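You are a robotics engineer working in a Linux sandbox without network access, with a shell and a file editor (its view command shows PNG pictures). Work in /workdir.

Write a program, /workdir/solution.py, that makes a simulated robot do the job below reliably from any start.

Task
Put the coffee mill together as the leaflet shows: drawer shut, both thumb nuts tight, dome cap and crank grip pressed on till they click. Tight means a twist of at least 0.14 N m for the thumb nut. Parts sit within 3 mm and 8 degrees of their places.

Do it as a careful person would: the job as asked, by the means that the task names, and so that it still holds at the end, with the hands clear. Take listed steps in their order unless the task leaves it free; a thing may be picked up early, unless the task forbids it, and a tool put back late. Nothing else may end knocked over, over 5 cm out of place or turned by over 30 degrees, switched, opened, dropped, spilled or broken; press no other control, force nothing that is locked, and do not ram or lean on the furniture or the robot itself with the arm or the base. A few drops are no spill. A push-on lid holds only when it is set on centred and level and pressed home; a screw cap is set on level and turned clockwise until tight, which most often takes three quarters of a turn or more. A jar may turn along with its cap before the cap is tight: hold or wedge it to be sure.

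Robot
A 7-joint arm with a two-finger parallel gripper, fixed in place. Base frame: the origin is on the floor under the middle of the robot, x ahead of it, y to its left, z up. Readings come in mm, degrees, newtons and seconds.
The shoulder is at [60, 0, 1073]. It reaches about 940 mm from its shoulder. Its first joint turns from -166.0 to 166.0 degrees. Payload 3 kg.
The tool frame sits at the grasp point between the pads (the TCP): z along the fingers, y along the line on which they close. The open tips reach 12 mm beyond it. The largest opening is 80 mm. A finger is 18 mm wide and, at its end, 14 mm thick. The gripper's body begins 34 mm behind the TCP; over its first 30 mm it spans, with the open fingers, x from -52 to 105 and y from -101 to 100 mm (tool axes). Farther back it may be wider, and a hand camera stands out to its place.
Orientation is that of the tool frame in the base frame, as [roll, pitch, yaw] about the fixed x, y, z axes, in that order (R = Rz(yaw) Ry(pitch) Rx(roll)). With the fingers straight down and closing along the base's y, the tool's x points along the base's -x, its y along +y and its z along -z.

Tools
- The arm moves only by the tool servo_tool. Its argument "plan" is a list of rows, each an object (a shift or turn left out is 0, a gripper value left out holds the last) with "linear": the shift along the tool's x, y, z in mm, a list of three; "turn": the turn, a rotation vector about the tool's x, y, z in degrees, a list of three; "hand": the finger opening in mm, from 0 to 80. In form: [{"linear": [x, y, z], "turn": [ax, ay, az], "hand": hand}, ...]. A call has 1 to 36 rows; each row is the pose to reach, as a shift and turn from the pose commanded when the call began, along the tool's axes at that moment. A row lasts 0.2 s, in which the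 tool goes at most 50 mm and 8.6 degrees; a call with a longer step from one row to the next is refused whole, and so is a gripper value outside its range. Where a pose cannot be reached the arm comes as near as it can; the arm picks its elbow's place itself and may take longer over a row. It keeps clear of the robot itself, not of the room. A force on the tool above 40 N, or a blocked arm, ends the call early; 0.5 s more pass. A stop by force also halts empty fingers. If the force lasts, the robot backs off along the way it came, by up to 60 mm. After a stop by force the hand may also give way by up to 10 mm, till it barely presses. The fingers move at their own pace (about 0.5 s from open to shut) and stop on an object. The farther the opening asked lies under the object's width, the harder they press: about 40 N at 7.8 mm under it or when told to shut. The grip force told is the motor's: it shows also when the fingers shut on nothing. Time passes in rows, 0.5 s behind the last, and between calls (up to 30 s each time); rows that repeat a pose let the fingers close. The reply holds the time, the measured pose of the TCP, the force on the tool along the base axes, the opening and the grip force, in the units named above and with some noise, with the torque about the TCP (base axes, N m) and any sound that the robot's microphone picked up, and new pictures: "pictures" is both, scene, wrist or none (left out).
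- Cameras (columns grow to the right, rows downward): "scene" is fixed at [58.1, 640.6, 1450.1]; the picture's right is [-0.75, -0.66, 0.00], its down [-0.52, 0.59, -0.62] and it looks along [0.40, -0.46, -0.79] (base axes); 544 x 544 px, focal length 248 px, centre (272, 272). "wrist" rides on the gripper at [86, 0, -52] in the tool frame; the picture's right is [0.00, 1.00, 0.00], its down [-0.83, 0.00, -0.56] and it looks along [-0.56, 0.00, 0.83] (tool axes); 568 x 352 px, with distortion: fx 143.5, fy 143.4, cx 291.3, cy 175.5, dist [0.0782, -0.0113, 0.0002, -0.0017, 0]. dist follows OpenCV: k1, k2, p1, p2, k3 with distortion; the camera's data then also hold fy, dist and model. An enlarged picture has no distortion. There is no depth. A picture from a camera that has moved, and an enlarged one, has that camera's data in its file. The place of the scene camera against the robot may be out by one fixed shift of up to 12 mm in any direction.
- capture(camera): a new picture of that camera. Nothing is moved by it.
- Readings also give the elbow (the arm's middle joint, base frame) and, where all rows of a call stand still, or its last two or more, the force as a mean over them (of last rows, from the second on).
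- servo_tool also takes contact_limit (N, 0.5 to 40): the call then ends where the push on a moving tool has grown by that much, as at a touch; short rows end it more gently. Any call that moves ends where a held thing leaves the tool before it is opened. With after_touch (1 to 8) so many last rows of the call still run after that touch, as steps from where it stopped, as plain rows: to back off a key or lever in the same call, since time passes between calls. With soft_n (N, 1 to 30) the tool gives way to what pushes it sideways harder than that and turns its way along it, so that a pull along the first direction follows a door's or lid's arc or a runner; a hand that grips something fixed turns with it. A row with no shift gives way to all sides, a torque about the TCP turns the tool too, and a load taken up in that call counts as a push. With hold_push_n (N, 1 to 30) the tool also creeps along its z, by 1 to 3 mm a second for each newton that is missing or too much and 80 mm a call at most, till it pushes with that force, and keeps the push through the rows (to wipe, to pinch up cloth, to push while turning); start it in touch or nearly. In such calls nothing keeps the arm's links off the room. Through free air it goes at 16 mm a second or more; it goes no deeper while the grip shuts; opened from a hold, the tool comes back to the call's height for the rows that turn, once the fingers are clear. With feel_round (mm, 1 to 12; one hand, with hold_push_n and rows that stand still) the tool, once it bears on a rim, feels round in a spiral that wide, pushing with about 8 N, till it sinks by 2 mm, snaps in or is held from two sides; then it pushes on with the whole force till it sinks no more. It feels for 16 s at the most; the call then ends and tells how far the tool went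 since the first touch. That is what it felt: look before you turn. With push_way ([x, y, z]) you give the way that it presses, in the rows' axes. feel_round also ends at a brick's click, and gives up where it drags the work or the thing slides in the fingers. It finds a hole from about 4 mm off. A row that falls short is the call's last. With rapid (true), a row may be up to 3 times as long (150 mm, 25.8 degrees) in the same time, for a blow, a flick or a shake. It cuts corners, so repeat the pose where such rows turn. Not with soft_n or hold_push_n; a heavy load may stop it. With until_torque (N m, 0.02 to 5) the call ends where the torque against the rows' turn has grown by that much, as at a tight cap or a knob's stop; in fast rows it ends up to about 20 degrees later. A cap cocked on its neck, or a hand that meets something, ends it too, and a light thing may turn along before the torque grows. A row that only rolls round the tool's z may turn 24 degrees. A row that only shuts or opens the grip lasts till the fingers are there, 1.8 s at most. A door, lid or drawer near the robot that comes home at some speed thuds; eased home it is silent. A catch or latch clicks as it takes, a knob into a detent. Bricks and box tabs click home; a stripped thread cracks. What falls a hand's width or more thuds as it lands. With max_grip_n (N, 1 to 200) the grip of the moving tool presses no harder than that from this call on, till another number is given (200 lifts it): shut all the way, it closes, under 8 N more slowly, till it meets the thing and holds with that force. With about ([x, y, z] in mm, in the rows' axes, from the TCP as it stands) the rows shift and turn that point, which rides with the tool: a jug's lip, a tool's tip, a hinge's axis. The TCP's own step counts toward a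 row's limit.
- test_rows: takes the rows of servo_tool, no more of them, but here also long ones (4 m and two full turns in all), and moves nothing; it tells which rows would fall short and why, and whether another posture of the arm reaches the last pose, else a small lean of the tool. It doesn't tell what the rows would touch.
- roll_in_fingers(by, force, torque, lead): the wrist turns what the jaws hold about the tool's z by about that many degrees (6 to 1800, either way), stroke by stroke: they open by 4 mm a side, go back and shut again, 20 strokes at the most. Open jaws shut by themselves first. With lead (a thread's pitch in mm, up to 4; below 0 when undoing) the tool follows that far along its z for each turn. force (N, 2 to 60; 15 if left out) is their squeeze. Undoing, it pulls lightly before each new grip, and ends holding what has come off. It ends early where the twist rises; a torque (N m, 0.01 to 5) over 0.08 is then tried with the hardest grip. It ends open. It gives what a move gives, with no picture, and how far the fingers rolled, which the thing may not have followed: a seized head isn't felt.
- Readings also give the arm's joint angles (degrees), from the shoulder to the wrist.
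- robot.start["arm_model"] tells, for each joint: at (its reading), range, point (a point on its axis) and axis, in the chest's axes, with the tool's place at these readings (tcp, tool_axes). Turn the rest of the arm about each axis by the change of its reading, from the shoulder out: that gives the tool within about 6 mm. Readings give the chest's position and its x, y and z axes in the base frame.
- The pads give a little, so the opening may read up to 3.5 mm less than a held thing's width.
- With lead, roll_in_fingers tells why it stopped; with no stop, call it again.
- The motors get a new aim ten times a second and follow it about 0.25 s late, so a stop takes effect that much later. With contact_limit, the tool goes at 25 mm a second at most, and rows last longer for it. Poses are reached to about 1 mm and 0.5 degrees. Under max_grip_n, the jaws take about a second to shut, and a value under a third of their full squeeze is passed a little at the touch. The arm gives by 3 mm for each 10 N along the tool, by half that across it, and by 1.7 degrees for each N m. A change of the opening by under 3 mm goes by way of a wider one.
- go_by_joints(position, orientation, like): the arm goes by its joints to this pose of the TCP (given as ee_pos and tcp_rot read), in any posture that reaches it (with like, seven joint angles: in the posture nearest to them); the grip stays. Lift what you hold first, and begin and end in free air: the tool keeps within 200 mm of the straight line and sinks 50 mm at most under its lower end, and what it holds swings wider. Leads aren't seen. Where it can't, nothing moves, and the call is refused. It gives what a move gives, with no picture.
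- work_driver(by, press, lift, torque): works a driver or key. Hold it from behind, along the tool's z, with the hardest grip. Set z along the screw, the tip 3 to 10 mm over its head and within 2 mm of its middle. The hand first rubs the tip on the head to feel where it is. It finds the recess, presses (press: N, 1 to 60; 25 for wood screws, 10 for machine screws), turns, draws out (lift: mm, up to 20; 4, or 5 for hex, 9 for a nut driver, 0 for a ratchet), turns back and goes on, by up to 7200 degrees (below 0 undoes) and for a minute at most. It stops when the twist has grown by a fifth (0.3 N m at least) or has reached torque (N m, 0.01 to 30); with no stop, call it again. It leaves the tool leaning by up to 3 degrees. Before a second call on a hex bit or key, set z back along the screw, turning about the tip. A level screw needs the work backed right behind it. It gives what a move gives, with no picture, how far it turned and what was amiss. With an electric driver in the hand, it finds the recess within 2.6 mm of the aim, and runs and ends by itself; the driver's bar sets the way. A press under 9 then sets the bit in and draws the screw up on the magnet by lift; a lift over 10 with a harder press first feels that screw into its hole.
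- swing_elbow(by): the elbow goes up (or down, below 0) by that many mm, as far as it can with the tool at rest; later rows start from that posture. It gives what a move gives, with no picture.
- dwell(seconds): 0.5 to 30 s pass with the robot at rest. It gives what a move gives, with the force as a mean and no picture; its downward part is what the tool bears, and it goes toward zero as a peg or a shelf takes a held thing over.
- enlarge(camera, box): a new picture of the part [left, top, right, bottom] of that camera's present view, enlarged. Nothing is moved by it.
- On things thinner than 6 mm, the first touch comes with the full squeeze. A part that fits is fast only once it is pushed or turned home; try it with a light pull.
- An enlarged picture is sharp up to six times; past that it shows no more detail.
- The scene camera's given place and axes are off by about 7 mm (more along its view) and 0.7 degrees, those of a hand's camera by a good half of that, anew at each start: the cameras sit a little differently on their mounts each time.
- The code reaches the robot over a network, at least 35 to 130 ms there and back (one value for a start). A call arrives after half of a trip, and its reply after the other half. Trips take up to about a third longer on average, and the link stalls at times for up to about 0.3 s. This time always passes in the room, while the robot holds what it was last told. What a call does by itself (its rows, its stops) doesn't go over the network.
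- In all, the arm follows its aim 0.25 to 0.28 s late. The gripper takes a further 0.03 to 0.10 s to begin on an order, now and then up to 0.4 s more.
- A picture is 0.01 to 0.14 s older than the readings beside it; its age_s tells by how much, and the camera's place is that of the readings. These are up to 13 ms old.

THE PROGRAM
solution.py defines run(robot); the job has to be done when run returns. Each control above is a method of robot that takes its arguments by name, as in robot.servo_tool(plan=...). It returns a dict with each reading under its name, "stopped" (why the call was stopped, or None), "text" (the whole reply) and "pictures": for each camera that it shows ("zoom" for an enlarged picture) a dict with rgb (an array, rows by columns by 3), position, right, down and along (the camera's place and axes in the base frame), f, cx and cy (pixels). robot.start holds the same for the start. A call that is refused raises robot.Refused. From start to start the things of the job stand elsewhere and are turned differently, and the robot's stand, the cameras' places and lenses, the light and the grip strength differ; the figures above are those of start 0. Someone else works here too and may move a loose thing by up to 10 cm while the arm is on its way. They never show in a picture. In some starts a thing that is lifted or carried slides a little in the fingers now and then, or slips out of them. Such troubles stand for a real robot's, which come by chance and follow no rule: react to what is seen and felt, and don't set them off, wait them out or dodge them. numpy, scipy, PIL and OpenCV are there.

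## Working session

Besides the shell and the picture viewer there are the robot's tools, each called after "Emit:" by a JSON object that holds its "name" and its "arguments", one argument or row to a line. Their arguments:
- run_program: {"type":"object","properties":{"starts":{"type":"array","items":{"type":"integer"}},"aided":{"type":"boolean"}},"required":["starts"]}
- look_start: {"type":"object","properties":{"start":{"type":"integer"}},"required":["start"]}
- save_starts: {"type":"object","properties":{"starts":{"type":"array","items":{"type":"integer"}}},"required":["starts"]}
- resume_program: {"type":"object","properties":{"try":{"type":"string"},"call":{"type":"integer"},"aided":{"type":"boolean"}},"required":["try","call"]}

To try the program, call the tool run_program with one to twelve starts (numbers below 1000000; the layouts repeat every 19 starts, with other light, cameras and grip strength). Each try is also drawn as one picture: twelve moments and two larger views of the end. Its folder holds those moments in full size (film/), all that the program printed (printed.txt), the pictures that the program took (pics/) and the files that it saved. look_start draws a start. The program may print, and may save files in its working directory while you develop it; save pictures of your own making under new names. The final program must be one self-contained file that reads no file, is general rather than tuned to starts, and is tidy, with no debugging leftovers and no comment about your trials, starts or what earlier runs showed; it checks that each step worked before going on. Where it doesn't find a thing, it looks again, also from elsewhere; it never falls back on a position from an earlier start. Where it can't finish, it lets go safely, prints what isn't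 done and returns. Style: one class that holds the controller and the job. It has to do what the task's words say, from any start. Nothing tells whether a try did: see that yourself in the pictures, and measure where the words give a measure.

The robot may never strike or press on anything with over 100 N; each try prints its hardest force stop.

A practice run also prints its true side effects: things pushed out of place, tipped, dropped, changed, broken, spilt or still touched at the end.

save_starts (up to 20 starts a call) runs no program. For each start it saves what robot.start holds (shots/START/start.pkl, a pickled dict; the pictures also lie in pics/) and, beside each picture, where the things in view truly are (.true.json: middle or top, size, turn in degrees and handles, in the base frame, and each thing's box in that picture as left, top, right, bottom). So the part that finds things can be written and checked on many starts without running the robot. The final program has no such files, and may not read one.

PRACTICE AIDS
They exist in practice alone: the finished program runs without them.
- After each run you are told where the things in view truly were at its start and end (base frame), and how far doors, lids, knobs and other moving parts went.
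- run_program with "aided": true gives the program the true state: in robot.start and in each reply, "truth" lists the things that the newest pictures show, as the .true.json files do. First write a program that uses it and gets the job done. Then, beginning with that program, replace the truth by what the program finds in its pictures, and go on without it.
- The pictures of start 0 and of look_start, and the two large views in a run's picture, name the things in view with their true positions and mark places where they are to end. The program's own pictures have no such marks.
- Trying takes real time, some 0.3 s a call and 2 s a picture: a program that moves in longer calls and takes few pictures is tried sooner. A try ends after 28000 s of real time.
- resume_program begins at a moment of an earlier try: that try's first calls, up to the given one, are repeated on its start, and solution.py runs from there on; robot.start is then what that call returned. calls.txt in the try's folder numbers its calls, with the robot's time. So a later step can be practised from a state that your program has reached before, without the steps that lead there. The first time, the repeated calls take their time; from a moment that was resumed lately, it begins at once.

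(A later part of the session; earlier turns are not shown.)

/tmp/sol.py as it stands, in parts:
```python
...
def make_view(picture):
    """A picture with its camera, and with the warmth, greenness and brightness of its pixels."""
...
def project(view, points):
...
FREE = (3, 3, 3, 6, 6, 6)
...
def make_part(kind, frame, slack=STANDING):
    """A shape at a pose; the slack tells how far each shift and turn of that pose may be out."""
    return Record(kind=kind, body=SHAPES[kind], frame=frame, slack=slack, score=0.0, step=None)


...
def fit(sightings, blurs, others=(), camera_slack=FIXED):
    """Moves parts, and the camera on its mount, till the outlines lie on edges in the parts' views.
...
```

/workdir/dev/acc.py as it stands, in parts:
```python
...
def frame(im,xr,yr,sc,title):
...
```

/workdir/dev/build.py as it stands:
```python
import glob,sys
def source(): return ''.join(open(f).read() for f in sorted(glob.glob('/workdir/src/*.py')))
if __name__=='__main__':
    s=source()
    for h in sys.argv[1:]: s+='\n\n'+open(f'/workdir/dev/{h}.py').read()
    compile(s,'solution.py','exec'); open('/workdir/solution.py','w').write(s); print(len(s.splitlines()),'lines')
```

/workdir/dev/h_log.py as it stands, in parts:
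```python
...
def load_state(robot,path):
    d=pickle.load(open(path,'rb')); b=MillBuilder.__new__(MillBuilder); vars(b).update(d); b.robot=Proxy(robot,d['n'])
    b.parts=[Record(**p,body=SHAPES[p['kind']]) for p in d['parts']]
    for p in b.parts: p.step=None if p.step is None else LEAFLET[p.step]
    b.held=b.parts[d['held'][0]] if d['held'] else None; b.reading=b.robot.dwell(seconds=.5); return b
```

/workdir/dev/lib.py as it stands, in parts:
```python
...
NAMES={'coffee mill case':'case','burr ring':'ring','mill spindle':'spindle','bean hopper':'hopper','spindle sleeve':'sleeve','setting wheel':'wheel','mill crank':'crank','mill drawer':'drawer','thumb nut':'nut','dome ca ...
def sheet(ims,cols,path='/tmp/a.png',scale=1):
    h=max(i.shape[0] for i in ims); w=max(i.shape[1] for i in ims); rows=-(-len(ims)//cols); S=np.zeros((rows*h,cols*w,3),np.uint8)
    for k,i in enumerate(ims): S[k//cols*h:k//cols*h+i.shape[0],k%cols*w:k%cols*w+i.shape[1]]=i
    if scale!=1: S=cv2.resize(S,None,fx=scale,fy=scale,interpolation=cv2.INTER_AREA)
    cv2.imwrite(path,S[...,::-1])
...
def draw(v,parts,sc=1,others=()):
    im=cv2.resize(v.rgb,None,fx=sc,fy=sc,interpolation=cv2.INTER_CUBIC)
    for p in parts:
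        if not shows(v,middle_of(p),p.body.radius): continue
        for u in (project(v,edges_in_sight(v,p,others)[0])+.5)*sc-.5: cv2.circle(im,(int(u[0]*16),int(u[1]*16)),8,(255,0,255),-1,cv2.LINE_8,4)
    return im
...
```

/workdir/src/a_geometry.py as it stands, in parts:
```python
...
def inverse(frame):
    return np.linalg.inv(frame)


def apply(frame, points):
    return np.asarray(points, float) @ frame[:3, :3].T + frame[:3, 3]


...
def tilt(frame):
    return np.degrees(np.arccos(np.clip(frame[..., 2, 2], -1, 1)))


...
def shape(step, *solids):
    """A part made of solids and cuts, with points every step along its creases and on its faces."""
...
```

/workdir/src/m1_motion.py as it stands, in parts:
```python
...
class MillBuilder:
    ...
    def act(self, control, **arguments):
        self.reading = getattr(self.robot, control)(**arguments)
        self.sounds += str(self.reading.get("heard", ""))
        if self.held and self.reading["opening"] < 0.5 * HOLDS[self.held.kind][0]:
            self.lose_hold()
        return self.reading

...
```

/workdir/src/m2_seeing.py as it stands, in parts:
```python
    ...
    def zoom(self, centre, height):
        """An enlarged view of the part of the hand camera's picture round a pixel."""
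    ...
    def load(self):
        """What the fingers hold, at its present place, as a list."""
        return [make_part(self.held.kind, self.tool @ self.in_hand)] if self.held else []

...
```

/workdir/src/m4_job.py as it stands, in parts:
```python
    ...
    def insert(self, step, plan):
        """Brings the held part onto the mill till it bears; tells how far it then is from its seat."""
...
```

```bash
cd /workdir && sed -n '/STATE.*survey/,$p' runs/013_start2/log.txt | cut -c1-210; echo; tail -22 runs/013_start9/log.txt | cut -c1-200
```

```text
STATE 66 survey
  67 servo_tool 4 {'max_grip_n': 200} 70.40 [427.1, 321.7, 990.3] F [0.4, -0.1, -0.1] M 0.01 o 54.70 q 38 -8 3 144 1 34 -1  
  68 servo_tool 8  72.60 [644.3, 248.7, 989.1] F [0.3, -0.3, 0.5] M 0.00 o 54.70 q 32 20 -10 104 4 56 -24  
  69 servo_tool 3  73.80 [644.1, 249.0, 991.2] F [0.1, 0.2, -0.3] M -0.03 o 54.70 q 32 20 -10 105 4 56 -24  
  70 servo_tool 6  75.60 [644.5, 249.3, 863.6] F [-0.1, 0.3, -0.1] M -0.02 o 54.70 q 31 31 -8 108 6 42 -25  
   track case 1 True 0.52 [-0.34 -0.08  0.15] [-0.    0.    0.03]
  72 servo_tool 3  77.00 [644.3, 248.2, 862.7] F [0.8, -0.4, 0.8] M 0.01 o 54.70 q 30 31 -8 108 6 42 -26  
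  73 servo_tool 3  78.20 [643.2, 248.4, 862.9] F [0.6, 0.0, -0.1] M -0.01 o 54.70 q 31 31 -8 108 6 41 -25  
  74 servo_tool 3  79.40 [643.4, 249.8, 862.8] F [0.9, 0.1, -0.7] M 0.02 o 54.70 q 31 31 -8 108 6 42 -25  
  75 servo_tool 3  80.60 [643.3, 248.6, 863.0] F [-0.7, 0.8, 0.3] M -0.01 o 54.70 q 31 31 -8 108 6 41 -25  
  76 servo_tool 16 {'contact_limit': 4} 84.40 [644.1, 249.1, 822.0] F [-0.4, 0.0, 0.7] M 0.00 o 54.70 q 30 35 -7 108 7 37 -26  
   track case 1 True 0.54 [0.11 0.06 0.09] [-0.   -0.   -0.08]
  78 servo_tool 3  85.80 [643.8, 248.4, 823.0] F [0.7, -0.8, -0.2] M -0.01 o 54.70 q 30 35 -7 108 7 38 -25  
  79 servo_tool 3  87.00 [643.8, 248.3, 822.9] F [0.1, 0.0, -0.1] M -0.03 o 54.70 q 30 35 -7 108 7 38 -26  
  80 servo_tool 3  88.20 [643.8, 248.3, 822.9] F [0.3, -0.5, 0.1] M 0.01 o 54.70 q 30 35 -7 108 7 38 -26  
  81 servo_tool 3  89.40 [643.8, 248.3, 822.9] F [0.4, -0.1, 0.1] M -0.01 o 54.70 q 30 35 -7 108 7 38 -25  
  82 servo_tool 4 {'max_grip_n': 200} 91.00 [643.6, 248.5, 822.9] F [-0.1, -0.1, 0.0] M -0.07 o 40.30 q 30 35 -7 108 7 38 -26  
  83 servo_tool 4  92.40 [643.8, 248.9, 825.6] F [0.0, 0.3, -10.1] M 0.01 o 40.30 q 30 35 -8 108 6 38 -25  
  84 servo_tool 35  100.00 [645.0, 157.7, 830.7] F [-0.9, -0.2, -10.4] M 0.00 o 40.30 q 35 32 -21 114 20 37 17  
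  85 servo_tool 10 {'contact_limit': 8} 102.80 [646.0, 158.1, 823.1] F [-4.5, -0.8, -2.9] M 0.34 o 40.30 q 36 33 -21 114 20 36 18 stopped in row 10: the force on the tool changed by as much as was asked; the co
  86 servo_tool 4 {'max_grip_n': 200} 104.20 [646.2, 158.1, 823.1] F [-0.6, 0.3, 0.4] M -0.04 o 48.20 q 36 33 -21 114 20 36 18  
  87 servo_tool 10  106.80 [645.9, 158.3, 893.2] F [0.2, 0.0, -0.3] M -0.03 o 48.20 q 38 25 -24 115 15 43 21  
   track case 1 True 0.58 [ 1.22 -0.73  0.04] [-0.    0.   -0.16]
STATE 88 drawer
  89 servo_tool 4 {'max_grip_n': 200} 108.60 [645.9, 158.3, 893.1] F [0.4, -0.6, 0.0] M -0.04 o 70.30 q 38 25 -24 115 15 43 21  
  90 servo_tool 3  109.80 [646.4, 158.3, 910.2] F [-0.3, -0.3, 0.0] M 0.01 o 70.30 q 38 24 -24 114 14 45 22  
  91 servo_tool 3  111.00 [645.5, 159.4, 910.0] F [0.1, -0.2, 0.5] M 0.03 o 70.30 q 38 24 -24 114 14 45 22  
  92 servo_tool 19  115.40 [277.0, 329.4, 911.4] F [-0.4, 0.4, 0.1] M 0.00 o 70.30 q 56 -8 1 154 -8 38 -46  
  93 servo_tool 3  116.60 [277.5, 330.3, 910.5] F [-0.5, 0.3, 0.1] M 0.03 o 70.30 q 56 -8 1 154 -8 38 -46  
  94 servo_tool 5  118.20 [277.3, 331.1, 815.6] F [-0.1, -0.4, 0.4] M 0.01 o 70.30 q 60 9 -3 154 -12 21 -41  
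   track drawer 1 True 0.60 [ 0.08 -0.08  0.17] [0.   0.   0.09]
  96 servo_tool 3  119.50 [276.4, 331.2, 814.7] F [-0.3, -0.4, -0.1] M 0.00 o 70.30 q 60 9 -3 154 -11 21 -43  
  97 servo_tool 3  120.70 [277.3, 330.0, 816.0] F [0.3, -0.3, -0.5] M 0.01 o 70.30 q 60 9 -3 154 -12 21 -42  
  98 servo_tool 3  121.90 [276.1, 330.2, 814.8] F [0.8, -0.2, -0.1] M 0.00 o 70.30 q 60 9 -3 154 -12 21 -42  
  99 servo_tool 3  123.10 [277.5, 331.1, 814.9] F [0.0, 0.6, 0.5] M -0.04 o 70.30 q 60 9 -3 154 -12 21 -42  
  100 servo_tool 16 {'contact_limit': 4} 126.90 [276.5, 330.3, 775.6] F [0.9, -0.3, 0.3] M -0.03 o 70.30 q 60 17 -4 152 -15 14 -39  
   track drawer 1 True 0.62 [ 0.27 -0.83  0.14] [ 0.    0.   -0.07]
  102 servo_tool 3  128.30 [276.7, 329.9, 775.7] F [-0.3, -0.1, 0.3] M -0.02 o 70.30 q 60 17 -4 152 -15 14 -39  
  103 servo_tool 3  129.50 [277.5, 329.6, 775.4] F [-0.9, 0.0, 0.0] M 0.00 o 70.30 q 60 17 -4 152 -14 14 -40  
  104 servo_tool 3  130.70 [277.6, 329.6, 775.4] F [0.5, -0.9, 0.3] M 0.00 o 70.30 q 60 17 -4 152 -14 14 -40  
  105 servo_tool 3  131.90 [277.0, 329.6, 775.5] F [-1.0, -0.8, 0.9] M -0.02 o 70.30 q 61 17 -5 153 -15 14 -39  
  106 servo_tool 4 {'max_grip_n': 200} 133.50 [277.0, 329.6, 775.4] F [1.9, 0.3, 0.0] M -0.03 o 56.20 q 61 17 -5 152 -15 14 -39  
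  107 servo_tool 8  135.70 [276.9, 329.5, 800.7] F [0.1, -0.1, -0.3] M 0.02 o 56.20 q 60 12 -3 154 -14 18 -40  
   hold 108 drawer 0.59 [ 0.13  0.18 -0.08] [-0.58 -0.31 -0.49] true-est [-0.5  -0.26 -0.81] tilt 0 0.39
  109 servo_tool 3  137.00 [276.8, 328.8, 821.4] F [-0.1, 0.0, -0.9] M -0.01 o 56.20 q 59 8 -3 154 -13 22 -41  
  110 servo_tool 3  138.20 [276.8, 329.8, 822.1] F [0.4, 0.0, -1.0] M -0.01 o 56.20 q 59 8 -2 154 -13 22 -41  
  111 servo_tool 11  141.00 [506.4, 238.4, 822.0] F [0.2, 0.1, -0.2] M 0.02 o 56.20 q 28 19 0 139 -13 18 -124  
  112 servo_tool 3  142.20 [505.1, 238.4, 822.6] F [-0.6, 0.1, -0.3] M 0.00 o 56.20 q 28 19 0 139 -13 18 -124  
  113 servo_tool 3  143.40 [506.5, 239.4, 821.3] F [0.0, 0.1, 0.1] M 0.02 o 56.20 q 28 19 0 139 -13 18 -124  
   track case 1 True 0.51 [ 0.07 -0.43  0.01] [0.   0.   0.24]
   hold 115 drawer 0.60 [-0.66 -0.06 -0.02] [ 0.06 -0.    0.03] true-est [ 0.6   0.13 -0.64] tilt 0 0.25
  116 servo_tool 10 {'contact_limit': 4} 146.40 [509.9, 236.5, 791.6] F [0.9, -0.4, -0.5] M 0.01 o 56.20 q 28 24 -1 137 -15 14 -123  
   hold 117 drawer 0.61 [-0.11  0.03  0.02] [0.01 0.3  0.02] true-est [-0.16  0.   -0.56] tilt 0 0.39
   track case 1 True 0.59 [-0.04  0.06 -0.02] [-0.   -0.   -0.05]
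  119 servo_tool 3  147.90 [513.4, 236.4, 792.2] F [0.3, -0.1, -0.9] M -0.02 o 56.20 q 28 24 -1 137 -14 14 -123  
  120 servo_tool 3  149.10 [513.4, 236.4, 792.0] F [0.0, -0.5, 0.6] M 0.01 o 56.20 q 27 24 0 137 -14 15 -124  
  121 servo_tool 3  150.30 [513.4, 236.4, 792.1] F [-0.2, 0.0, -1.8] M -0.01 o 56.20 q 27 24 0 137 -14 15 -124  
  122 servo_tool 3  151.50 [513.3, 236.3, 793.2] F [1.2, -0.3, -0.9] M 0.00 o 56.20 q 27 24 0 137 -14 15 -124  
  123 servo_tool 36 {'contact_limit': 3} 159.30 [577.9, 218.0, 792.8] F [0.4, 0.6, -0.4] M -0.02 o 56.20 q 20 29 2 127 -12 20 -130  
  124 servo_tool 3 {'contact_limit': 3} 160.50 [579.3, 217.9, 792.5] F [0.2, -0.8, 0.2] M -0.01 o 56.20 q 20 29 2 127 -13 19 -130  
short drawer 0.50
  125 servo_tool 4 {'max_grip_n': 200} 162.10 [579.2, 217.9, 792.5] F [-0.1, -0.4, 0.0] M 0.00 o 64.30 q 20 29 2 127 -13 19 -130  
  126 servo_tool 7  164.00 [557.3, 224.3, 791.8] F [-0.2, 0.9, -0.4] M -0.02 o 64.30 q 24 28 0 130 -12 17 -129  
  127 servo_tool 4 {'max_grip_n': 200} 165.60 [557.4, 224.3, 791.8] F [0.0, -1.0, -0.1] M -0.03 o 28.30 q 24 28 0 130 -12 17 -129  
  128 servo_tool 31 {'contact_limit': 3} 172.10 [582.1, 217.5, 792.6] F [-2.0, 0.6, -0.1] M 0.01 o 28.30 q 21 30 1 126 -11 19 -132 stopped in row 29: the force on the tool changed by as much as was asked; the c
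  129 servo_tool 8  174.30 [581.7, 217.4, 842.3] F [0.3, 0.3, -0.2] M 0.02 o 28.30 q 20 22 3 128 -10 24 -133  
   track case 1 True 0.68 [-0.15  0.2   0.01] [ 0.  -0.  -0.1]
   track drawer 1 False 0.00 [0. 0. 0.] [0. 0. 0.]
inspect drawer False 0.00 [0. 0. 0.] [0. 0. 0.]
STATE 131 ring
  132 servo_tool 4 {'max_grip_n': 200} 176.30 [581.6, 217.4, 842.2] F [-0.5, -0.4, 0.4] M 0.02 o 52.10 q 20 22 3 128 -10 24 -133  
  133 servo_tool 4  177.70 [581.8, 218.3, 910.7] F [0.1, 0.4, 0.7] M -0.01 o 52.10 q 18 14 5 128 -8 33 -134  
  134 servo_tool 3  178.90 [582.5, 216.7, 910.4] F [0.5, 0.0, 0.7] M 0.00 o 52.10 q 18 14 5 128 -8 33 -135  
  135 servo_tool 12  181.90 [334.3, 501.2, 910.5] F [-0.6, 0.1, 0.0] M 0.01 o 52.10 q 48 17 14 122 -7 41 -68  
  136 servo_tool 3  183.10 [336.6, 501.7, 910.4] F [-0.2, -0.2, 0.4] M -0.02 o 52.10 q 47 17 14 122 -6 42 -68  
  137 servo_tool 5  184.70 [337.4, 501.2, 805.9] F [1.0, -0.6, 0.1] M 0.00 o 52.10 q 49 30 12 122 -12 30 -65  
   track ring 1 True 0.80 [ 0.08 -0.15  0.06] [ 0.  0. -0.]
  139 servo_tool 3  186.00 [336.1, 501.6, 804.9] F [0.9, 0.0, -0.1] M 0.01 o 52.10 q 49 30 12 122 -12 30 -65  
  140 servo_tool 3  187.20 [335.5, 502.1, 805.8] F [-0.8, 0.8, 0.1] M 0.02 o 52.10 q 49 30 11 122 -12 29 -64  
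  141 servo_tool 3  188.40 [335.3, 500.8, 804.7] F [0.2, 0.1, 0.4] M 0.01 o 52.10 q 49 30 12 122 -12 29 -65  
  142 servo_tool 3  189.60 [336.5, 501.6, 804.7] F [-0.4, 0.3, 0.1] M 0.03 o 52.10 q 49 30 12 122 -12 30 -65  
  143 servo_tool 16 {'contact_limit': 4} 193.30 [336.1, 501.0, 765.6] F [0.5, -0.3, 0.5] M 0.00 o 52.10 q 50 35 10 120 -14 26 -63  
   track ring 1 True 0.78 [ 0.02 -0.15  0.09] [0. 0. 0.]
  145 servo_tool 3  194.70 [336.1, 501.1, 765.7] F [0.9, -0.9, 0.5] M 0.02 o 52.10 q 50 35 10 120 -14 26 -63  
  146 servo_tool 3  195.90 [336.1, 501.1, 765.7] F [-0.2, -0.5, 0.1] M 0.02 o 52.10 q 50 35 10 120 -14 26 -63  
  147 servo_tool 3  197.10 [335.0, 501.2, 764.7] F [0.7, 1.4, -0.8] M 0.01 o 52.10 q 50 35 10 120 -14 26 -63  
  148 servo_tool 3  198.30 [336.9, 501.2, 766.1] F [-0.5, 0.2, 0.6] M 0.01 o 52.10 q 50 35 10 120 -13 27 -64  
  149 servo_tool 4 {'max_grip_n': 200} 200.30 [336.8, 501.2, 765.9] F [-0.1, -0.3, 0.2] M -0.04 o 37.10 q 50 35 10 120 -13 27 -64  
  150 servo_tool 8  202.50 [336.8, 501.2, 790.3] F [0.1, -0.7, -0.2] M 0.00 o 37.10 q 49 32 12 121 -12 29 -64  
   hold 151 ring 0.76 [-0.29 -0.2   0.06] [ 0.62  0.05 -0.  ] true-est [-0.96 -0.14 -1.04] tilt 0 0.05
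  152 servo_tool 6  204.40 [335.9, 500.4, 886.7] F [0.7, -0.2, -1.2] M 0.01 o 37.10 q 45 20 16 122 -8 39 -67  
  153 servo_tool 3  205.60 [336.6, 501.6, 885.0] F [0.0, -0.1, -1.3] M 0.03 o 37.10 q 45 20 16 122 -8 39 -67  
  154 servo_tool 17  209.60 [659.0, 196.9, 884.7] F [-0.3, 0.5, -0.3] M -0.01 o 37.00 q 20 28 -2 109 2 44 -71  
  155 servo_tool 3  210.80 [657.0, 196.0, 884.9] F [-0.2, 0.2, -1.3] M 0.02 o 37.00 q 20 27 -2 109 2 44 -71  
  156 servo_tool 3  212.00 [657.3, 196.0, 885.4] F [-0.1, 0.4, -1.0] M 0.00 o 37.00 q 20 28 -2 109 2 44 -72  
   track case 1 True 0.48 [ 0.07  0.16 -0.  ] [ 0.   -0.    0.03]
   hold 158 ring 0.78 [0.16 0.09 0.13] [-0.07  0.08  0.  ] true-est [-0.46  0.8  -1.2 ] tilt 0 0.45
  159 servo_tool 11 {'contact_limit': 4} 215.10 [657.1, 196.2, 850.8] F [-0.5, 0.0, -0.4] M -0.01 o 37.00 q 20 31 -2 109 2 40 -71  
   hold 160 ring 0.80 [-0.07 -0.02  0.07] [ 0.05  0.   -0.  ] true-est [-0.58  0.68 -1.44] tilt 0 0.14
   track case 1 True 0.48 [0.01 0.03 0.04] [0.   0.   0.03]
  162 servo_tool 3  216.70 [657.3, 196.1, 848.5] F [-0.2, 0.1, -1.6] M -0.01 o 37.00 q 20 31 -2 110 2 40 -72  
  163 servo_tool 3  217.90 [657.3, 196.2, 848.3] F [0.0, 0.5, -1.0] M -0.01 o 37.00 q 20 31 -2 109 2 40 -71  
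  164 servo_tool 3  219.10 [657.3, 196.2, 848.3] F [-1.3, 0.2, -0.8] M 0.02 o 37.00 q 20 31 -2 109 2 40 -71  
  165 servo_tool 14 {'contact_limit': 5} 222.20 [657.8, 196.0, 834.2] F [-0.3, -0.4, 0.4] M -0.03 o 37.00 q 21 33 -3 109 3 38 -72 stopped in row 12: the force on the tool changed by as much as was asked; the co
short ring 0.90
  166 servo_tool 4 {'max_grip_n': 200} 223.80 [657.7, 196.2, 834.3] F [0.2, 0.9, -0.4] M -0.03 o 46.00 q 21 33 -3 109 3 39 -72  
  167 servo_tool 8  226.00 [657.2, 196.0, 884.3] F [-0.1, 0.0, 0.8] M 0.02 o 46.00 q 20 28 -3 109 3 44 -72  
   track case 1 True 0.49 [-0.02  0.01  0.  ] [ 0.   -0.    0.01]
   track ring 1 True 0.82 [0.45 0.38 0.38] [0.23 0.04 0.06]
inspect ring True 0.82 [ 0.39 -0.45  0.38] [0.23 0.04 0.06]
STATE 169 spindle
  170 servo_tool 4 {'max_grip_n': 200} 227.90 [657.2, 196.0, 884.3] F [0.3, 0.1, -0.6] M 0.00 o 21.90 q 20 28 -3 109 3 44 -72  
  171 servo_tool 3  229.10 [658.2, 195.8, 911.1] F [0.8, 0.3, -0.1] M 0.01 o 21.90 q 20 25 -3 109 2 47 -72  
  172 servo_tool 3  230.30 [657.2, 196.1, 909.9] F [0.7, 0.4, -0.4] M 0.03 o 21.90 q 20 25 -2 109 2 47 -72  
  173 servo_tool 8  232.50 [527.8, 398.3, 910.2] F [0.5, -0.2, -0.3] M 0.00 o 21.90 q 34 23 6 113 -3 45 -60  
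  174 servo_tool 3  233.70 [529.2, 399.0, 910.3] F [0.3, -0.1, -0.9] M 0.00 o 21.90 q 34 23 6 112 -3 45 -60  
  175 servo_tool 3  234.90 [529.2, 399.2, 900.0] F [-0.2, 0.8, 0.4] M 0.00 o 21.90 q 34 24 6 112 -4 44 -60  
   track spindle 1 True 0.57 [-0.16 -0.28  0.02] [-0. -0. -0.]
  177 servo_tool 3  236.20 [528.3, 399.5, 899.2] F [0.4, 0.8, 0.6] M -0.03 o 21.90 q 35 24 6 113 -4 43 -59  
  178 servo_tool 3  237.40 [529.2, 399.2, 899.0] F [0.1, -0.2, 0.4] M -0.01 o 21.90 q 34 24 6 112 -4 44 -60  
  179 servo_tool 3  238.60 [529.3, 399.1, 900.2] F [-0.5, 0.6, -0.5] M 0.01 o 21.90 q 34 24 6 112 -4 44 -60  
  180 servo_tool 3  239.80 [529.0, 398.8, 899.7] F [-0.4, -0.1, 0.9] M 0.01 o 21.90 q 34 24 6 112 -4 44 -60  
  181 servo_tool 18 {'contact_limit': 4} 244.00 [528.8, 398.6, 852.2] F [-0.8, 0.2, 1.1] M -0.03 o 21.90 q 36 29 4 113 -3 38 -60  
   track spindle 1 True 0.61 [-0.36  0.63  0.07] [-0.   -0.    0.03]
  183 servo_tool 3  245.50 [529.2, 399.3, 852.4] F [-0.1, 0.3, -1.1] M -0.02 o 21.90 q 36 29 5 113 -3 38 -60  
  184 servo_tool 3  246.70 [529.1, 399.5, 852.4] F [-0.3, -0.1, 0.3] M 0.01 o 21.90 q 36 29 4 113 -4 38 -59  
  185 servo_tool 3  247.90 [528.3, 399.7, 853.4] F [-0.5, -0.6, 0.1] M -0.03 o 21.90 q 36 29 4 113 -3 38 -60  
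  186 servo_tool 3  249.10 [528.8, 398.5, 852.2] F [0.1, 0.1, -0.3] M -0.01 o 21.90 q 36 29 4 113 -3 38 -60  
  187 servo_tool 4 {'max_grip_n': 200} 250.70 [528.9, 398.5, 852.2] F [0.2, 0.0, 0.8] M 0.02 o 7.50 q 36 29 4 113 -4 38 -60  
  188 servo_tool 8  252.90 [528.8, 399.4, 877.5] F [0.7, -0.1, -1.1] M 0.02 o 7.50 q 36 26 5 113 -3 41 -60  
   hold 189 spindle 0.60 [-2.23 -0.35 -0.05] [ 0.19 -1.79  0.03] true-est [-0.27  0.48  0.01] tilt 0 1.79
  190 servo_tool 6  254.80 [528.5, 398.9, 975.2] F [0.4, -0.3, -0.4] M 0.02 o 7.50 q 35 17 6 110 -2 53 -61  
  191 servo_tool 3  256.00 [528.5, 399.6, 976.0] F [0.2, 0.1, -0.8] M 0.03 o 7.50 q 35 17 6 110 -2 53 -61  
  192 servo_tool 10  258.60 [657.7, 198.2, 977.1] F [-0.1, -0.8, -1.1] M -0.03 o 7.50 q 21 20 -2 106 -1 55 -68  
  193 servo_tool 3  259.80 [657.6, 197.9, 976.1] F [-0.9, -0.1, -1.5] M 0.00 o 7.50 q 21 20 -2 106 -1 55 -67  
  194 servo_tool 3  260.90 [657.4, 196.8, 975.9] F [-0.3, -0.5, -0.9] M 0.02 o 7.50 q 21 20 -2 106 -1 55 -68  
   track case 1 True 0.58 [ 0.07  0.08 -0.02] [ 0.   -0.    0.04]
   hold 196 spindle 0.54 [-0.4   0.18 -0.02] [-0.06 -0.18 -0.01] true-est [-0.81 -0.03 -0.34] tilt 2 0.19
  197 servo_tool 11 {'contact_limit': 4} 264.10 [657.2, 196.9, 942.5] F [0.2, -0.6, -0.8] M -0.01 o 7.50 q 23 22 -4 108 0 51 -69  
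   hold 198 spindle 0.53 [ 0.18 -0.02 -0.01] [-0.01  0.22 -0.01] true-est [-0.74 -0.1  -0.87] tilt 2 0.10
   track case 1 True 0.56 [ 0.1  -0.03 -0.02] [ 0.   -0.   -0.01]
  200 servo_tool 3  265.50 [657.5, 197.1, 938.5] F [-1.1, 0.8, -0.7] M -0.01 o 7.50 q 23 23 -4 108 0 50 -68  
  201 servo_tool 3  266.70 [657.4, 197.0, 939.6] F [-1.1, -0.6, -1.1] M 0.01 o 7.50 q 23 23 -4 108 0 50 -68  
  202 servo_tool 3  267.90 [657.4, 197.0, 939.3] F [-0.4, -0.3, -1.3] M 0.00 o 7.50 q 23 23 -4 108 0 50 -69  
  203 servo_tool 3  269.10 [657.2, 197.1, 939.2] F [0.6, 0.1, -0.5] M -0.02 o 7.50 q 23 23 -4 108 0 51 -68  
  204 servo_tool 27 {'contact_limit': 5} 273.70 [657.8, 196.9, 915.1] F [-0.1, 0.3, -0.6] M -0.03 o 7.50 q 22 25 -4 108 0 48 -68 stopped in row 20: the force on the tool changed by as much as was asked; the com
short spindle 9.93
  205 servo_tool 4 {'max_grip_n': 200} 275.10 [657.8, 196.9, 915.1] F [0.0, 0.6, 0.4] M -0.01 o 15.60 q 22 25 -4 108 0 48 -68  
  206 servo_tool 8  277.30 [657.1, 197.2, 964.8] F [-0.6, -1.0, 0.1] M 0.01 o 15.60 q 22 21 -4 107 0 54 -68  
   track case 1 True 0.59 [ 0.05  0.12 -0.03] [ 0. -0.  0.]
   track spindle 1 True 0.27 [-0.35 -0.8  -0.55] [-1.15  0.18 -0.02]
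inspect spindle True 0.27 [-0.53  0.7  -0.55] [-1.15  0.18 -0.02]
STATE 208 hopper
  209 servo_tool 4 {'max_grip_n': 200} 280.00 [657.1, 197.1, 964.7] F [0.5, -0.7, -0.6] M 0.00 o 72.80 q 22 21 -4 107 0 54 -68  
  210 servo_tool 9  282.40 [668.9, 8.9, 965.2] F [-0.8, -0.9, -0.5] M 0.00 o 72.80 q 24 35 -18 87 -21 88 -44  
  211 servo_tool 3  283.60 [668.8, 9.3, 964.1] F [0.4, -0.8, -0.3] M -0.01 o 72.80 q 24 35 -18 87 -21 88 -44  
  212 servo_tool 6  285.40 [667.9, 7.9, 828.6] F [0.1, 0.9, -0.6] M -0.04 o 72.80 q 24 47 -17 89 -19 75 -40  
   track hopper 1 False 0.04 [0. 0. 0.] [0. 0. 0.]

  93 servo_tool 3  125.00 [279.9, 423.4, 816.0] F [0.7, 0.3, -0.4] M -0.03 o 70.40 q 36 20 25 139 -32 26 -58  
  94 servo_tool 3  126.30 [278.8, 423.8, 815.0] F [0.4, -0.2, -0.4] M 0.01 o 70.40 q 36 20 25 139 -32 27 -58  
  95 servo_tool 3  127.60 [280.0, 424.4, 814.9] F [-0.1, 0.0, -0.3] M 0.01 o 70.40 q 36 20 24 139 -34 26 -58  
  96 servo_tool 16 {'contact_limit': 4} 131.50 [278.6, 424.8, 775.4] F [-1.4, 0.6, 0.0] M 0.00 o 70.40 q 40 26 20 137 -40 23 -53  
   track drawer 1 True 0.66 [-0.12  0.15 -0.1 ] [0.   0.   0.03]
  98 servo_tool 3  133.10 [279.5, 423.8, 775.6] F [-0.2, -0.8, -0.3] M -0.01 o 70.40 q 39 26 20 137 -40 23 -53  
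  99 servo_tool 3  134.40 [279.5, 422.8, 775.5] F [-0.1, 0.4, 0.7] M 0.02 o 70.40 q 39 26 20 137 -40 23 -53  
  100 servo_tool 3  135.70 [279.7, 424.8, 774.3] F [-0.1, 0.4, -0.4] M -0.02 o 70.40 q 40 26 20 137 -40 23 -52  
  101 servo_tool 3  136.90 [279.3, 424.7, 775.6] F [0.7, -0.8, 0.0] M 0.02 o 70.40 q 40 26 19 137 -40 23 -52  
  102 servo_tool 4 {'max_grip_n': 200} 138.60 [279.3, 424.7, 775.5] F [0.5, 0.2, 0.6] M 0.01 o 56.10 q 40 26 19 137 -40 23 -52  
  103 servo_tool 8  140.80 [279.5, 424.2, 800.5] F [-0.4, 0.1, -0.4] M 0.01 o 56.10 q 38 22 23 138 -36 26 -56  
   hold 104 drawer 0.64 [0.2  0.23 0.15] [ 0.02 -0.73  0.39] true-est [ 0.49 -0.27 -0.64] tilt 0 0.37
  105 servo_tool 3  142.30 [278.0, 424.3, 819.2] F [0.5, -1.1, -1.1] M 0.01 o 56.10 q 36 19 25 139 -33 27 -58  
  106 servo_tool 3  143.60 [280.1, 424.0, 821.4] F [-0.4, -0.1, -0.8] M -0.01 o 56.10 q 35 19 25 139 -32 27 -59  
  107 servo_tool 8  145.80 [361.9, 401.1, 822.7] F [-0.6, 0.1, -0.6] M -0.02 o 56.10 q 20 22 29 138 -40 23 -106  
  108 servo_tool 3  147.10 [362.3, 401.1, 819.4] F [0.4, -0.7, -0.8] M -0.01 o 56.10 q 21 22 28 137 -41 22 -105  
  109 servo_tool 3  148.40 [361.6, 401.5, 820.8] F [-0.1, 0.3, -0.4] M 0.02 o 56.10 q 21 22 29 137 -40 23 -106  
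   track case 1 True 0.47 [0.08 0.2  0.  ] [-0.    0.    0.17]
   hold 111 drawer 0.62 [ 0.05 -0.14  0.02] [0.23 0.08 0.1 ] true-est [ 0.5  -0.13 -0.04] tilt 0 0.22
  112 servo_tool 10 {'contact_limit': 4} 151.40 [365.6, 403.7, 791.0] F [1.1, 0.2, -0.8] M -0.01 o 56.10 q 26 27 23 135 -44 20 -103  
   hold 113 drawer 0.60 [ 0.02  0.07 -0.04] [-0.06  0.04  0.07] true-est [ 0.68 -0.49 -0.37] tilt 0 0.16
   track case 1 False 0.00 [0. 0. 0.] [0. 0. 0.]
```

View /workdir/runs/013_start2/film.png

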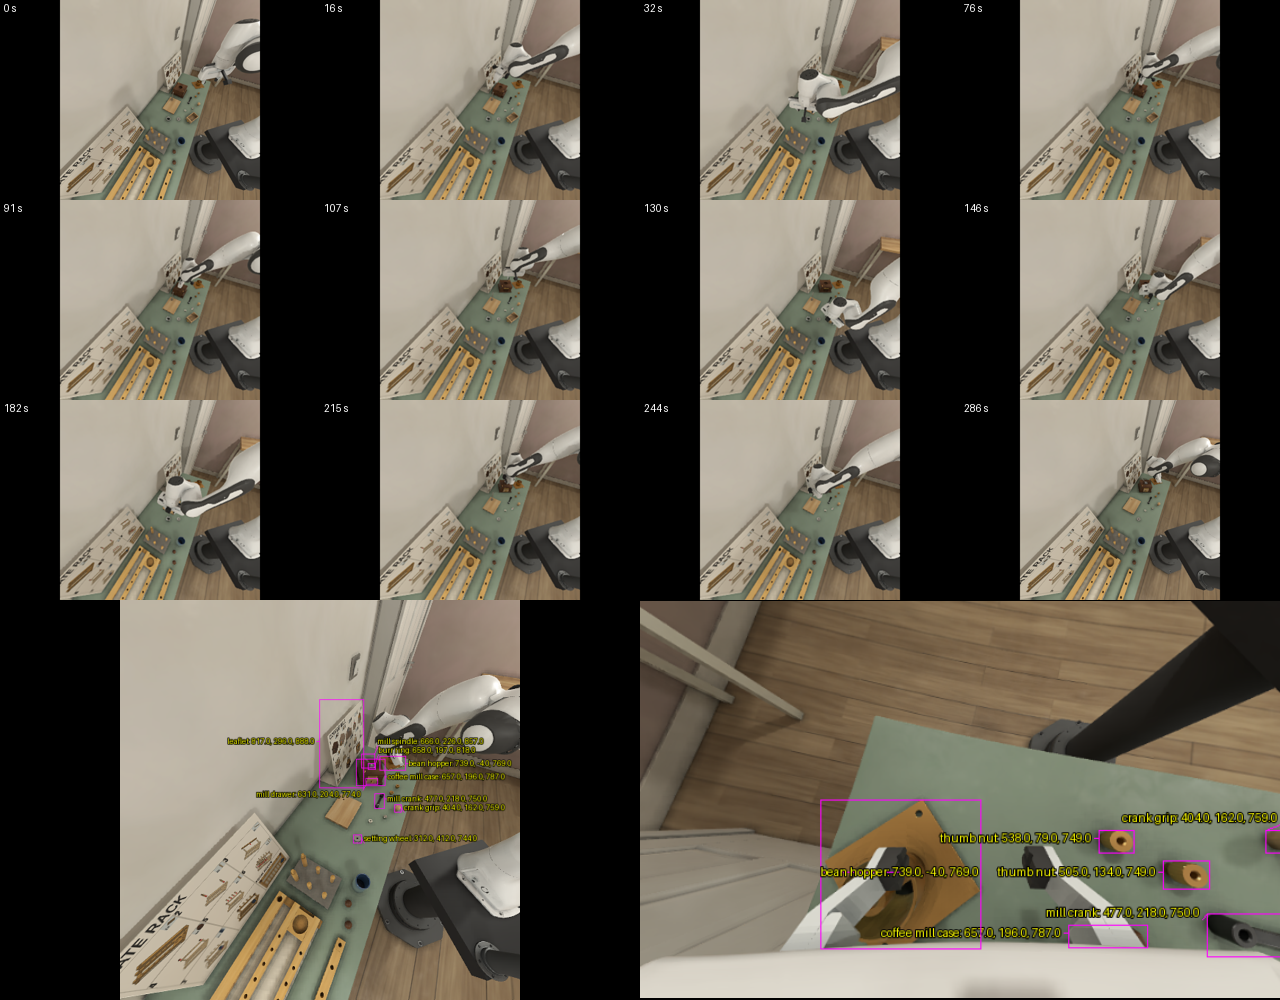

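```bash
cd /workdir && ls runs/013_start2/pics | tail -64 | grep png | tr '\n' ' '; cat > dev/pics.py <<'E'
import sys,glob,cv2,numpy as np,os
# usage: pics.py run cols n1 n2 ... (call numbers of enlarge calls)
run=sys.argv[1]; cols=int(sys.argv[2]); F=sorted(glob.glob(f'/workdir/runs/{run}/pics/*zoom.png'),key=lambda f:int(os.path.basename(f).split('_')[0]))
C=[int(l.split()[0]) for l in open(f'/workdir/runs/{run}/calls.txt') if 'enlarge' in l]; M=dict(zip(C[::-1],F[::-1]))
ims=[]
for n in map(int,sys.argv[3:]):
    n=max(c for c in M if c<=n); im=cv2.imread(M[n])[::-1,::-1].copy(); cv2.putText(im,str(n),(4,18),0,.6,(0,0,255),2); ims.append(im)
h,w=ims[0].shape[:2]; S=np.zeros((-(-len(ims)//cols)*h,cols*w,3),np.uint8)
for k,i in enumerate(ims): S[k//cols*h:k//cols*h+i.shape[0],k%cols*w:k%cols*w+i.shape[1]]=i[:h,:w]
k=min(1,1400/S.shape[1]); cv2.imwrite('/tmp/a.png',cv2.resize(S,None,fx=k,fy=k,interpolation=cv2.INTER_AREA))
E
python3 dev/pics.py 013_start2 3 118 130 131 182 189 198 199 208 176
```

```text
071_zoom.png 078_zoom.png 085_zoom.png 100_zoom.png 108_zoom.png 115_zoom.png 123_zoom.png 130_zoom.png 131_zoom.png 134_zoom.png 135_zoom.png 149_zoom.png 150_zoom.png 158_zoom.png 165_zoom.png 172_zoom.png 179_zoom.png 180_zoom.png 182_zoom.png 184_zoom.png 191_zoom.png 192_zoom.png 200_zoom.png 207_zoom.png 214_zoom.png 221_zoom.png 222_zoom.png 224_zoom.png 225_zoom.png 234_zoom.png 235_zoom.png 240_zoom.png 
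```

View /tmp/a.png

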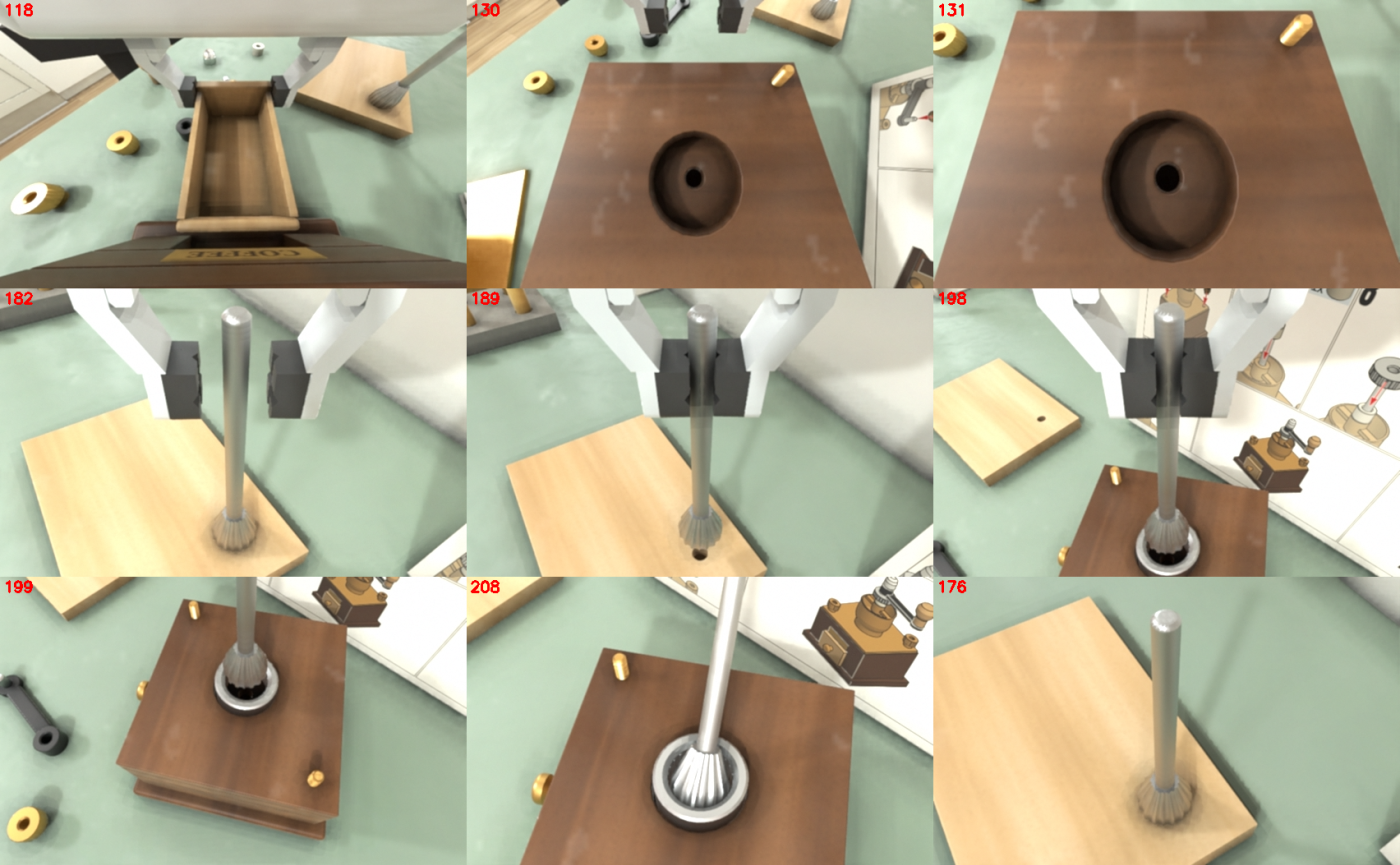

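```bash
cd /workdir && df -h /workdir /tmp | cat; cat runs/013_start2/pics/214_zoom.json | head -c 600; cat >> dev/lib.py <<'E'

def runview(run,n):
    import os
    F=sorted(glob.glob(f'/workdir/runs/{run}/pics/*zoom.png'),key=lambda f:int(os.path.basename(f).split('_')[0]))
    C=[int(l.split()[0]) for l in open(f'/workdir/runs/{run}/calls.txt') if 'enlarge' in l]; f=dict(zip(C[::-1],F[::-1]))[n]
    j=json.load(open(f[:-3]+'json')); j['rgb']=cv2.imread(f)[...,::-1]; return make_view(j)
E
cat > /tmp/t.py <<'E'
import sys; sys.path.insert(0,'/workdir/dev')
from lib import *
d=pickle.load(open('/workdir/runs/013_start2/state_169.pkl','rb')); ims=[]
f=[p['frame'] for p in d['parts'] if p['kind']=='spindle'][0]; print(f[:3,3],d['table'].frame[2,3])
V=[runview('013_start2',n) for n in (176,182,189)]
for v in V: v.frame=v.told@d['mount_error']
p=make_part('spindle',f); fit([(p,V[:2])],(1,.5,.3)); print(p.frame[:3,3])
q=make_part('spindle',f,FREE); fit([(q,V[:2])],(1,.5,.3)); print(q.frame[:3,3],tilt(q.frame))
h=make_part('spindle',V[2].frame@inverse(V[1].frame)@p.frame)
for v,x in zip(V,(p,p,h)):
    im=draw(v,[x],5)
    for z in (15,120):
        u=(project(v,apply(x.frame,(0,0,z)))*5).astype(int); ims.append(cv2.getRectSubPix(im,(440,440),(float(u[0]),float(u[1])))[::-1,::-1])
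sheet(ims[::2]+ims[1::2],3)
E
python3 /tmp/t.py
cat > dev/h_b.py <<'E'
def run(robot):
    b=load_state(robot,'/workdir/runs/013_start2/state_169.pkl'); T0=b.tool
    def go(plan,**k):
        b.act('servo_tool',plan=plan,**k); return (inverse(T0)@b.tool)[:3,3]
    def row(v): return dict(linear=list(map(float,v)))
    print('zero',np.array([go([row((0,0,0))]*3) for _ in range(4)]).T)
    for ax in (0,1):
        for sg in (1,-1): print(ax,sg,np.array([go([row(np.eye(3)[ax]*.3*sg)]*3) for _ in range(9)]).T)
    for ax in (0,1): print('5mm',ax,np.array([go([row(np.eye(3)[ax]*sg)]*3) for sg in (5,-5,5,-5,-5,5,-5,5)]).T)
    print('long hold',np.array([go([row((sg,0,0))]*12) for sg in (5,-5,5,-5,-5,5)]).T)
    print('z',np.array([go([row((0,0,sg*k)) for k in (1,2,3,4,5,5,5)]) for sg in (1,1,1,1,-1,-1,-1,-1,1,1)]).T)
E
python3 dev/build.py h_log h_b
```

```text
Filesystem      Size  Used Avail Use% Mounted on
/dev/vda        252G  3.3G   78G   5% /
/dev/vda        252G  3.3G   78G   5% /
{"position": [548.7, 314.9, 930.4], "right": [-0.9744, -0.2247, 0.0009], "down": [-0.1853, 0.8055, 0.5628], "along": [-0.1272, 0.5482, -0.8266], "f": 378.0, "cx": 288.3, "cy": 85.3, "age_s": 0.092}[529.68 399.1  745.86] 740.6572594614788
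[529.3  399.28 745.89]
[529.24 399.37 746.57] 0.6095171183469145
1457 lines
```

Emit:
{"name": "resume_program", "arguments": {
  "try": "013_start2",
  "call": 169
}}

```text
start 2: the program ran to its end; ended at 332 s after 73 calls; force stops 0; side effects: none; picture: runs/014_start2/film.png
truly, at the start (base frame, mm): coffee mill case middle [616.0, 277.0, 787.0], turned -45.0 degrees; burr ring middle [336.0, 501.0, 750.0], turned 106.0 degrees; mill spindle middle [529.0, 399.0, 807.0], turned -47.0 degrees; bean hopper middle [669.0, 9.0, 769.0], turned -2.0 degrees; spindle sleeve middle [377.0, 318.0, 746.0], turned -50.0 degrees; setting wheel middle [312.0, 412.0, 744.0], turned -175.0 degrees; mill crank middle [477.0, 218.0, 750.0], turned 134.0 degrees; mill drawer middle [288.0, 301.0, 758.0], turned -160.0 degrees; thumb nut middle [538.0, 79.0, 749.0], turned 131.0 degrees; thumb nut middle [505.0, 134.0, 749.0], turned -139.0 degrees; dome cap middle [380.0, 238.0, 748.0], turned 36.0 degrees; crank grip middle [404.0, 162.0, 759.0], turned 102.0 degrees; parts block middle [469.0, 419.0, 747.0], turned -47.0 degrees
truly, at the end (base frame, mm): coffee mill case middle [657.0, 196.0, 787.0], turned -106.0 degrees; burr ring middle [658.0, 197.0, 818.0], turned 65.0 degrees; mill spindle middle [529.0, 399.0, 807.0], turned -47.0 degrees; bean hopper middle [669.0, 9.0, 769.0], turned -2.0 degrees; spindle sleeve middle [377.0, 318.0, 746.0], turned -50.0 degrees; setting wheel middle [312.0, 412.0, 744.0], turned -175.0 degrees; mill crank middle [477.0, 218.0, 750.0], turned 134.0 degrees; mill drawer middle [631.0, 204.0, 774.0], turned -106.0 degrees; thumb nut middle [538.0, 79.0, 749.0], turned 131.0 degrees; thumb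 nut middle [505.0, 134.0, 749.0], turned -139.0 degrees; dome cap middle [380.0, 238.0, 748.0], turned 36.0 degrees; crank grip middle [404.0, 162.0, 759.0], turned 102.0 degrees; leaflet middle [817.0, 296.0, 888.0], turned -44.0 degrees; parts block middle [469.0, 419.0, 747.0], turned -47.0 degrees; light switch rocker middle [944.0, 237.0, 1193.0], turned to 7.0 degrees (shut -7.0, open 7.0)
truly, parts that move: light switch rocker turns from -7 (shut) to 7 (open) degrees: 7 at the start, 7 to 7 on the way, 7 at the end
zero [[-0.  -0.  -0.  -0. ]
 [ 0.   0.   0.   0. ]
 [-0.1 -0.1 -0.1 -0.1]]
0 1 [[ 1.    0.91  0.91  0.9   1.08  2.28  2.28  3.09  3.09]
 [ 0.07  0.17  0.17  0.17 -0.74 -0.67 -0.67 -0.39 -0.39]
 [-0.11 -0.01 -0.01 -0.11  0.18 -0.13 -0.03 -0.33 -0.33]]
0 -1 [[ 3.09  2.08  2.08  2.08  0.88  0.98  0.98 -0.03  0.07]
 [-0.39 -0.56 -0.56 -0.56 -0.73 -0.73 -0.73 -0.9  -0.8 ]
 [-0.33 -0.13 -0.13 -0.13 -0.12 -0.12 -0.12 -0.11 -0.11]]
1 1 [[ 0.1   0.1   0.2  -0.17  0.63  0.63  0.37  0.37  0.37]
 [-0.1  -0.1  -0.11  0.91  0.98  1.08  2.29  2.29  2.19]
 [-0.   -0.   -0.    0.01  0.01  0.01 -0.08 -0.08 -0.08]]
1 -1 [[ 0.37  0.84  0.74  0.74  0.84  0.84 -0.   -0.    0.18]
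 [ 2.19  1.17  1.18  1.18  1.18  1.18 -0.1  -0.1  -0.71]
 [-0.08  0.01 -0.09 -0.09 -0.09 -0.09 -0.2  -0.2  -0.01]]
5mm 0 [[ 5.29  0.3   5.29  0.09 -4.22  0.   -4.51  0.5 ]
 [-0.47 -0.21 -0.37 -0.3  -0.47  0.   -0.15  0.1 ]
 [ 0.05  0.29 -0.05  0.1   0.13  0.   -0.86 -0.9 ]]
5mm 1 [[ 0.06  0.39  0.46  0.6   0.23  0.39  0.34 -0.22]
 [ 5.31 -0.31  4.99 -0.02 -5.31 -0.41 -4.91 -0.49]
 [-0.84 -0.61 -0.14 -0.11 -0.37  0.19 -0.26 -0.  ]]
long hold [[ 4.9  -0.01  5.09  0.68 -4.73  0.28]
 [-0.26 -0.4  -0.36 -0.72 -0.65 -0.51]
 [ 0.25 -0.1   0.05 -0.11 -0.37 -0.11]]
z [[ 0.12  0.26  0.62  0.35  0.73  0.68  0.65  0.69  0.83 -0.14]
 [-0.66 -0.83 -0.49 -0.95 -0.19 -0.44  0.02 -0.42 -0.38 -0.91]
 [ 4.39  9.79 14.49 20.19 14.39  9.89  4.9   0.09  4.79  9.89]]
```

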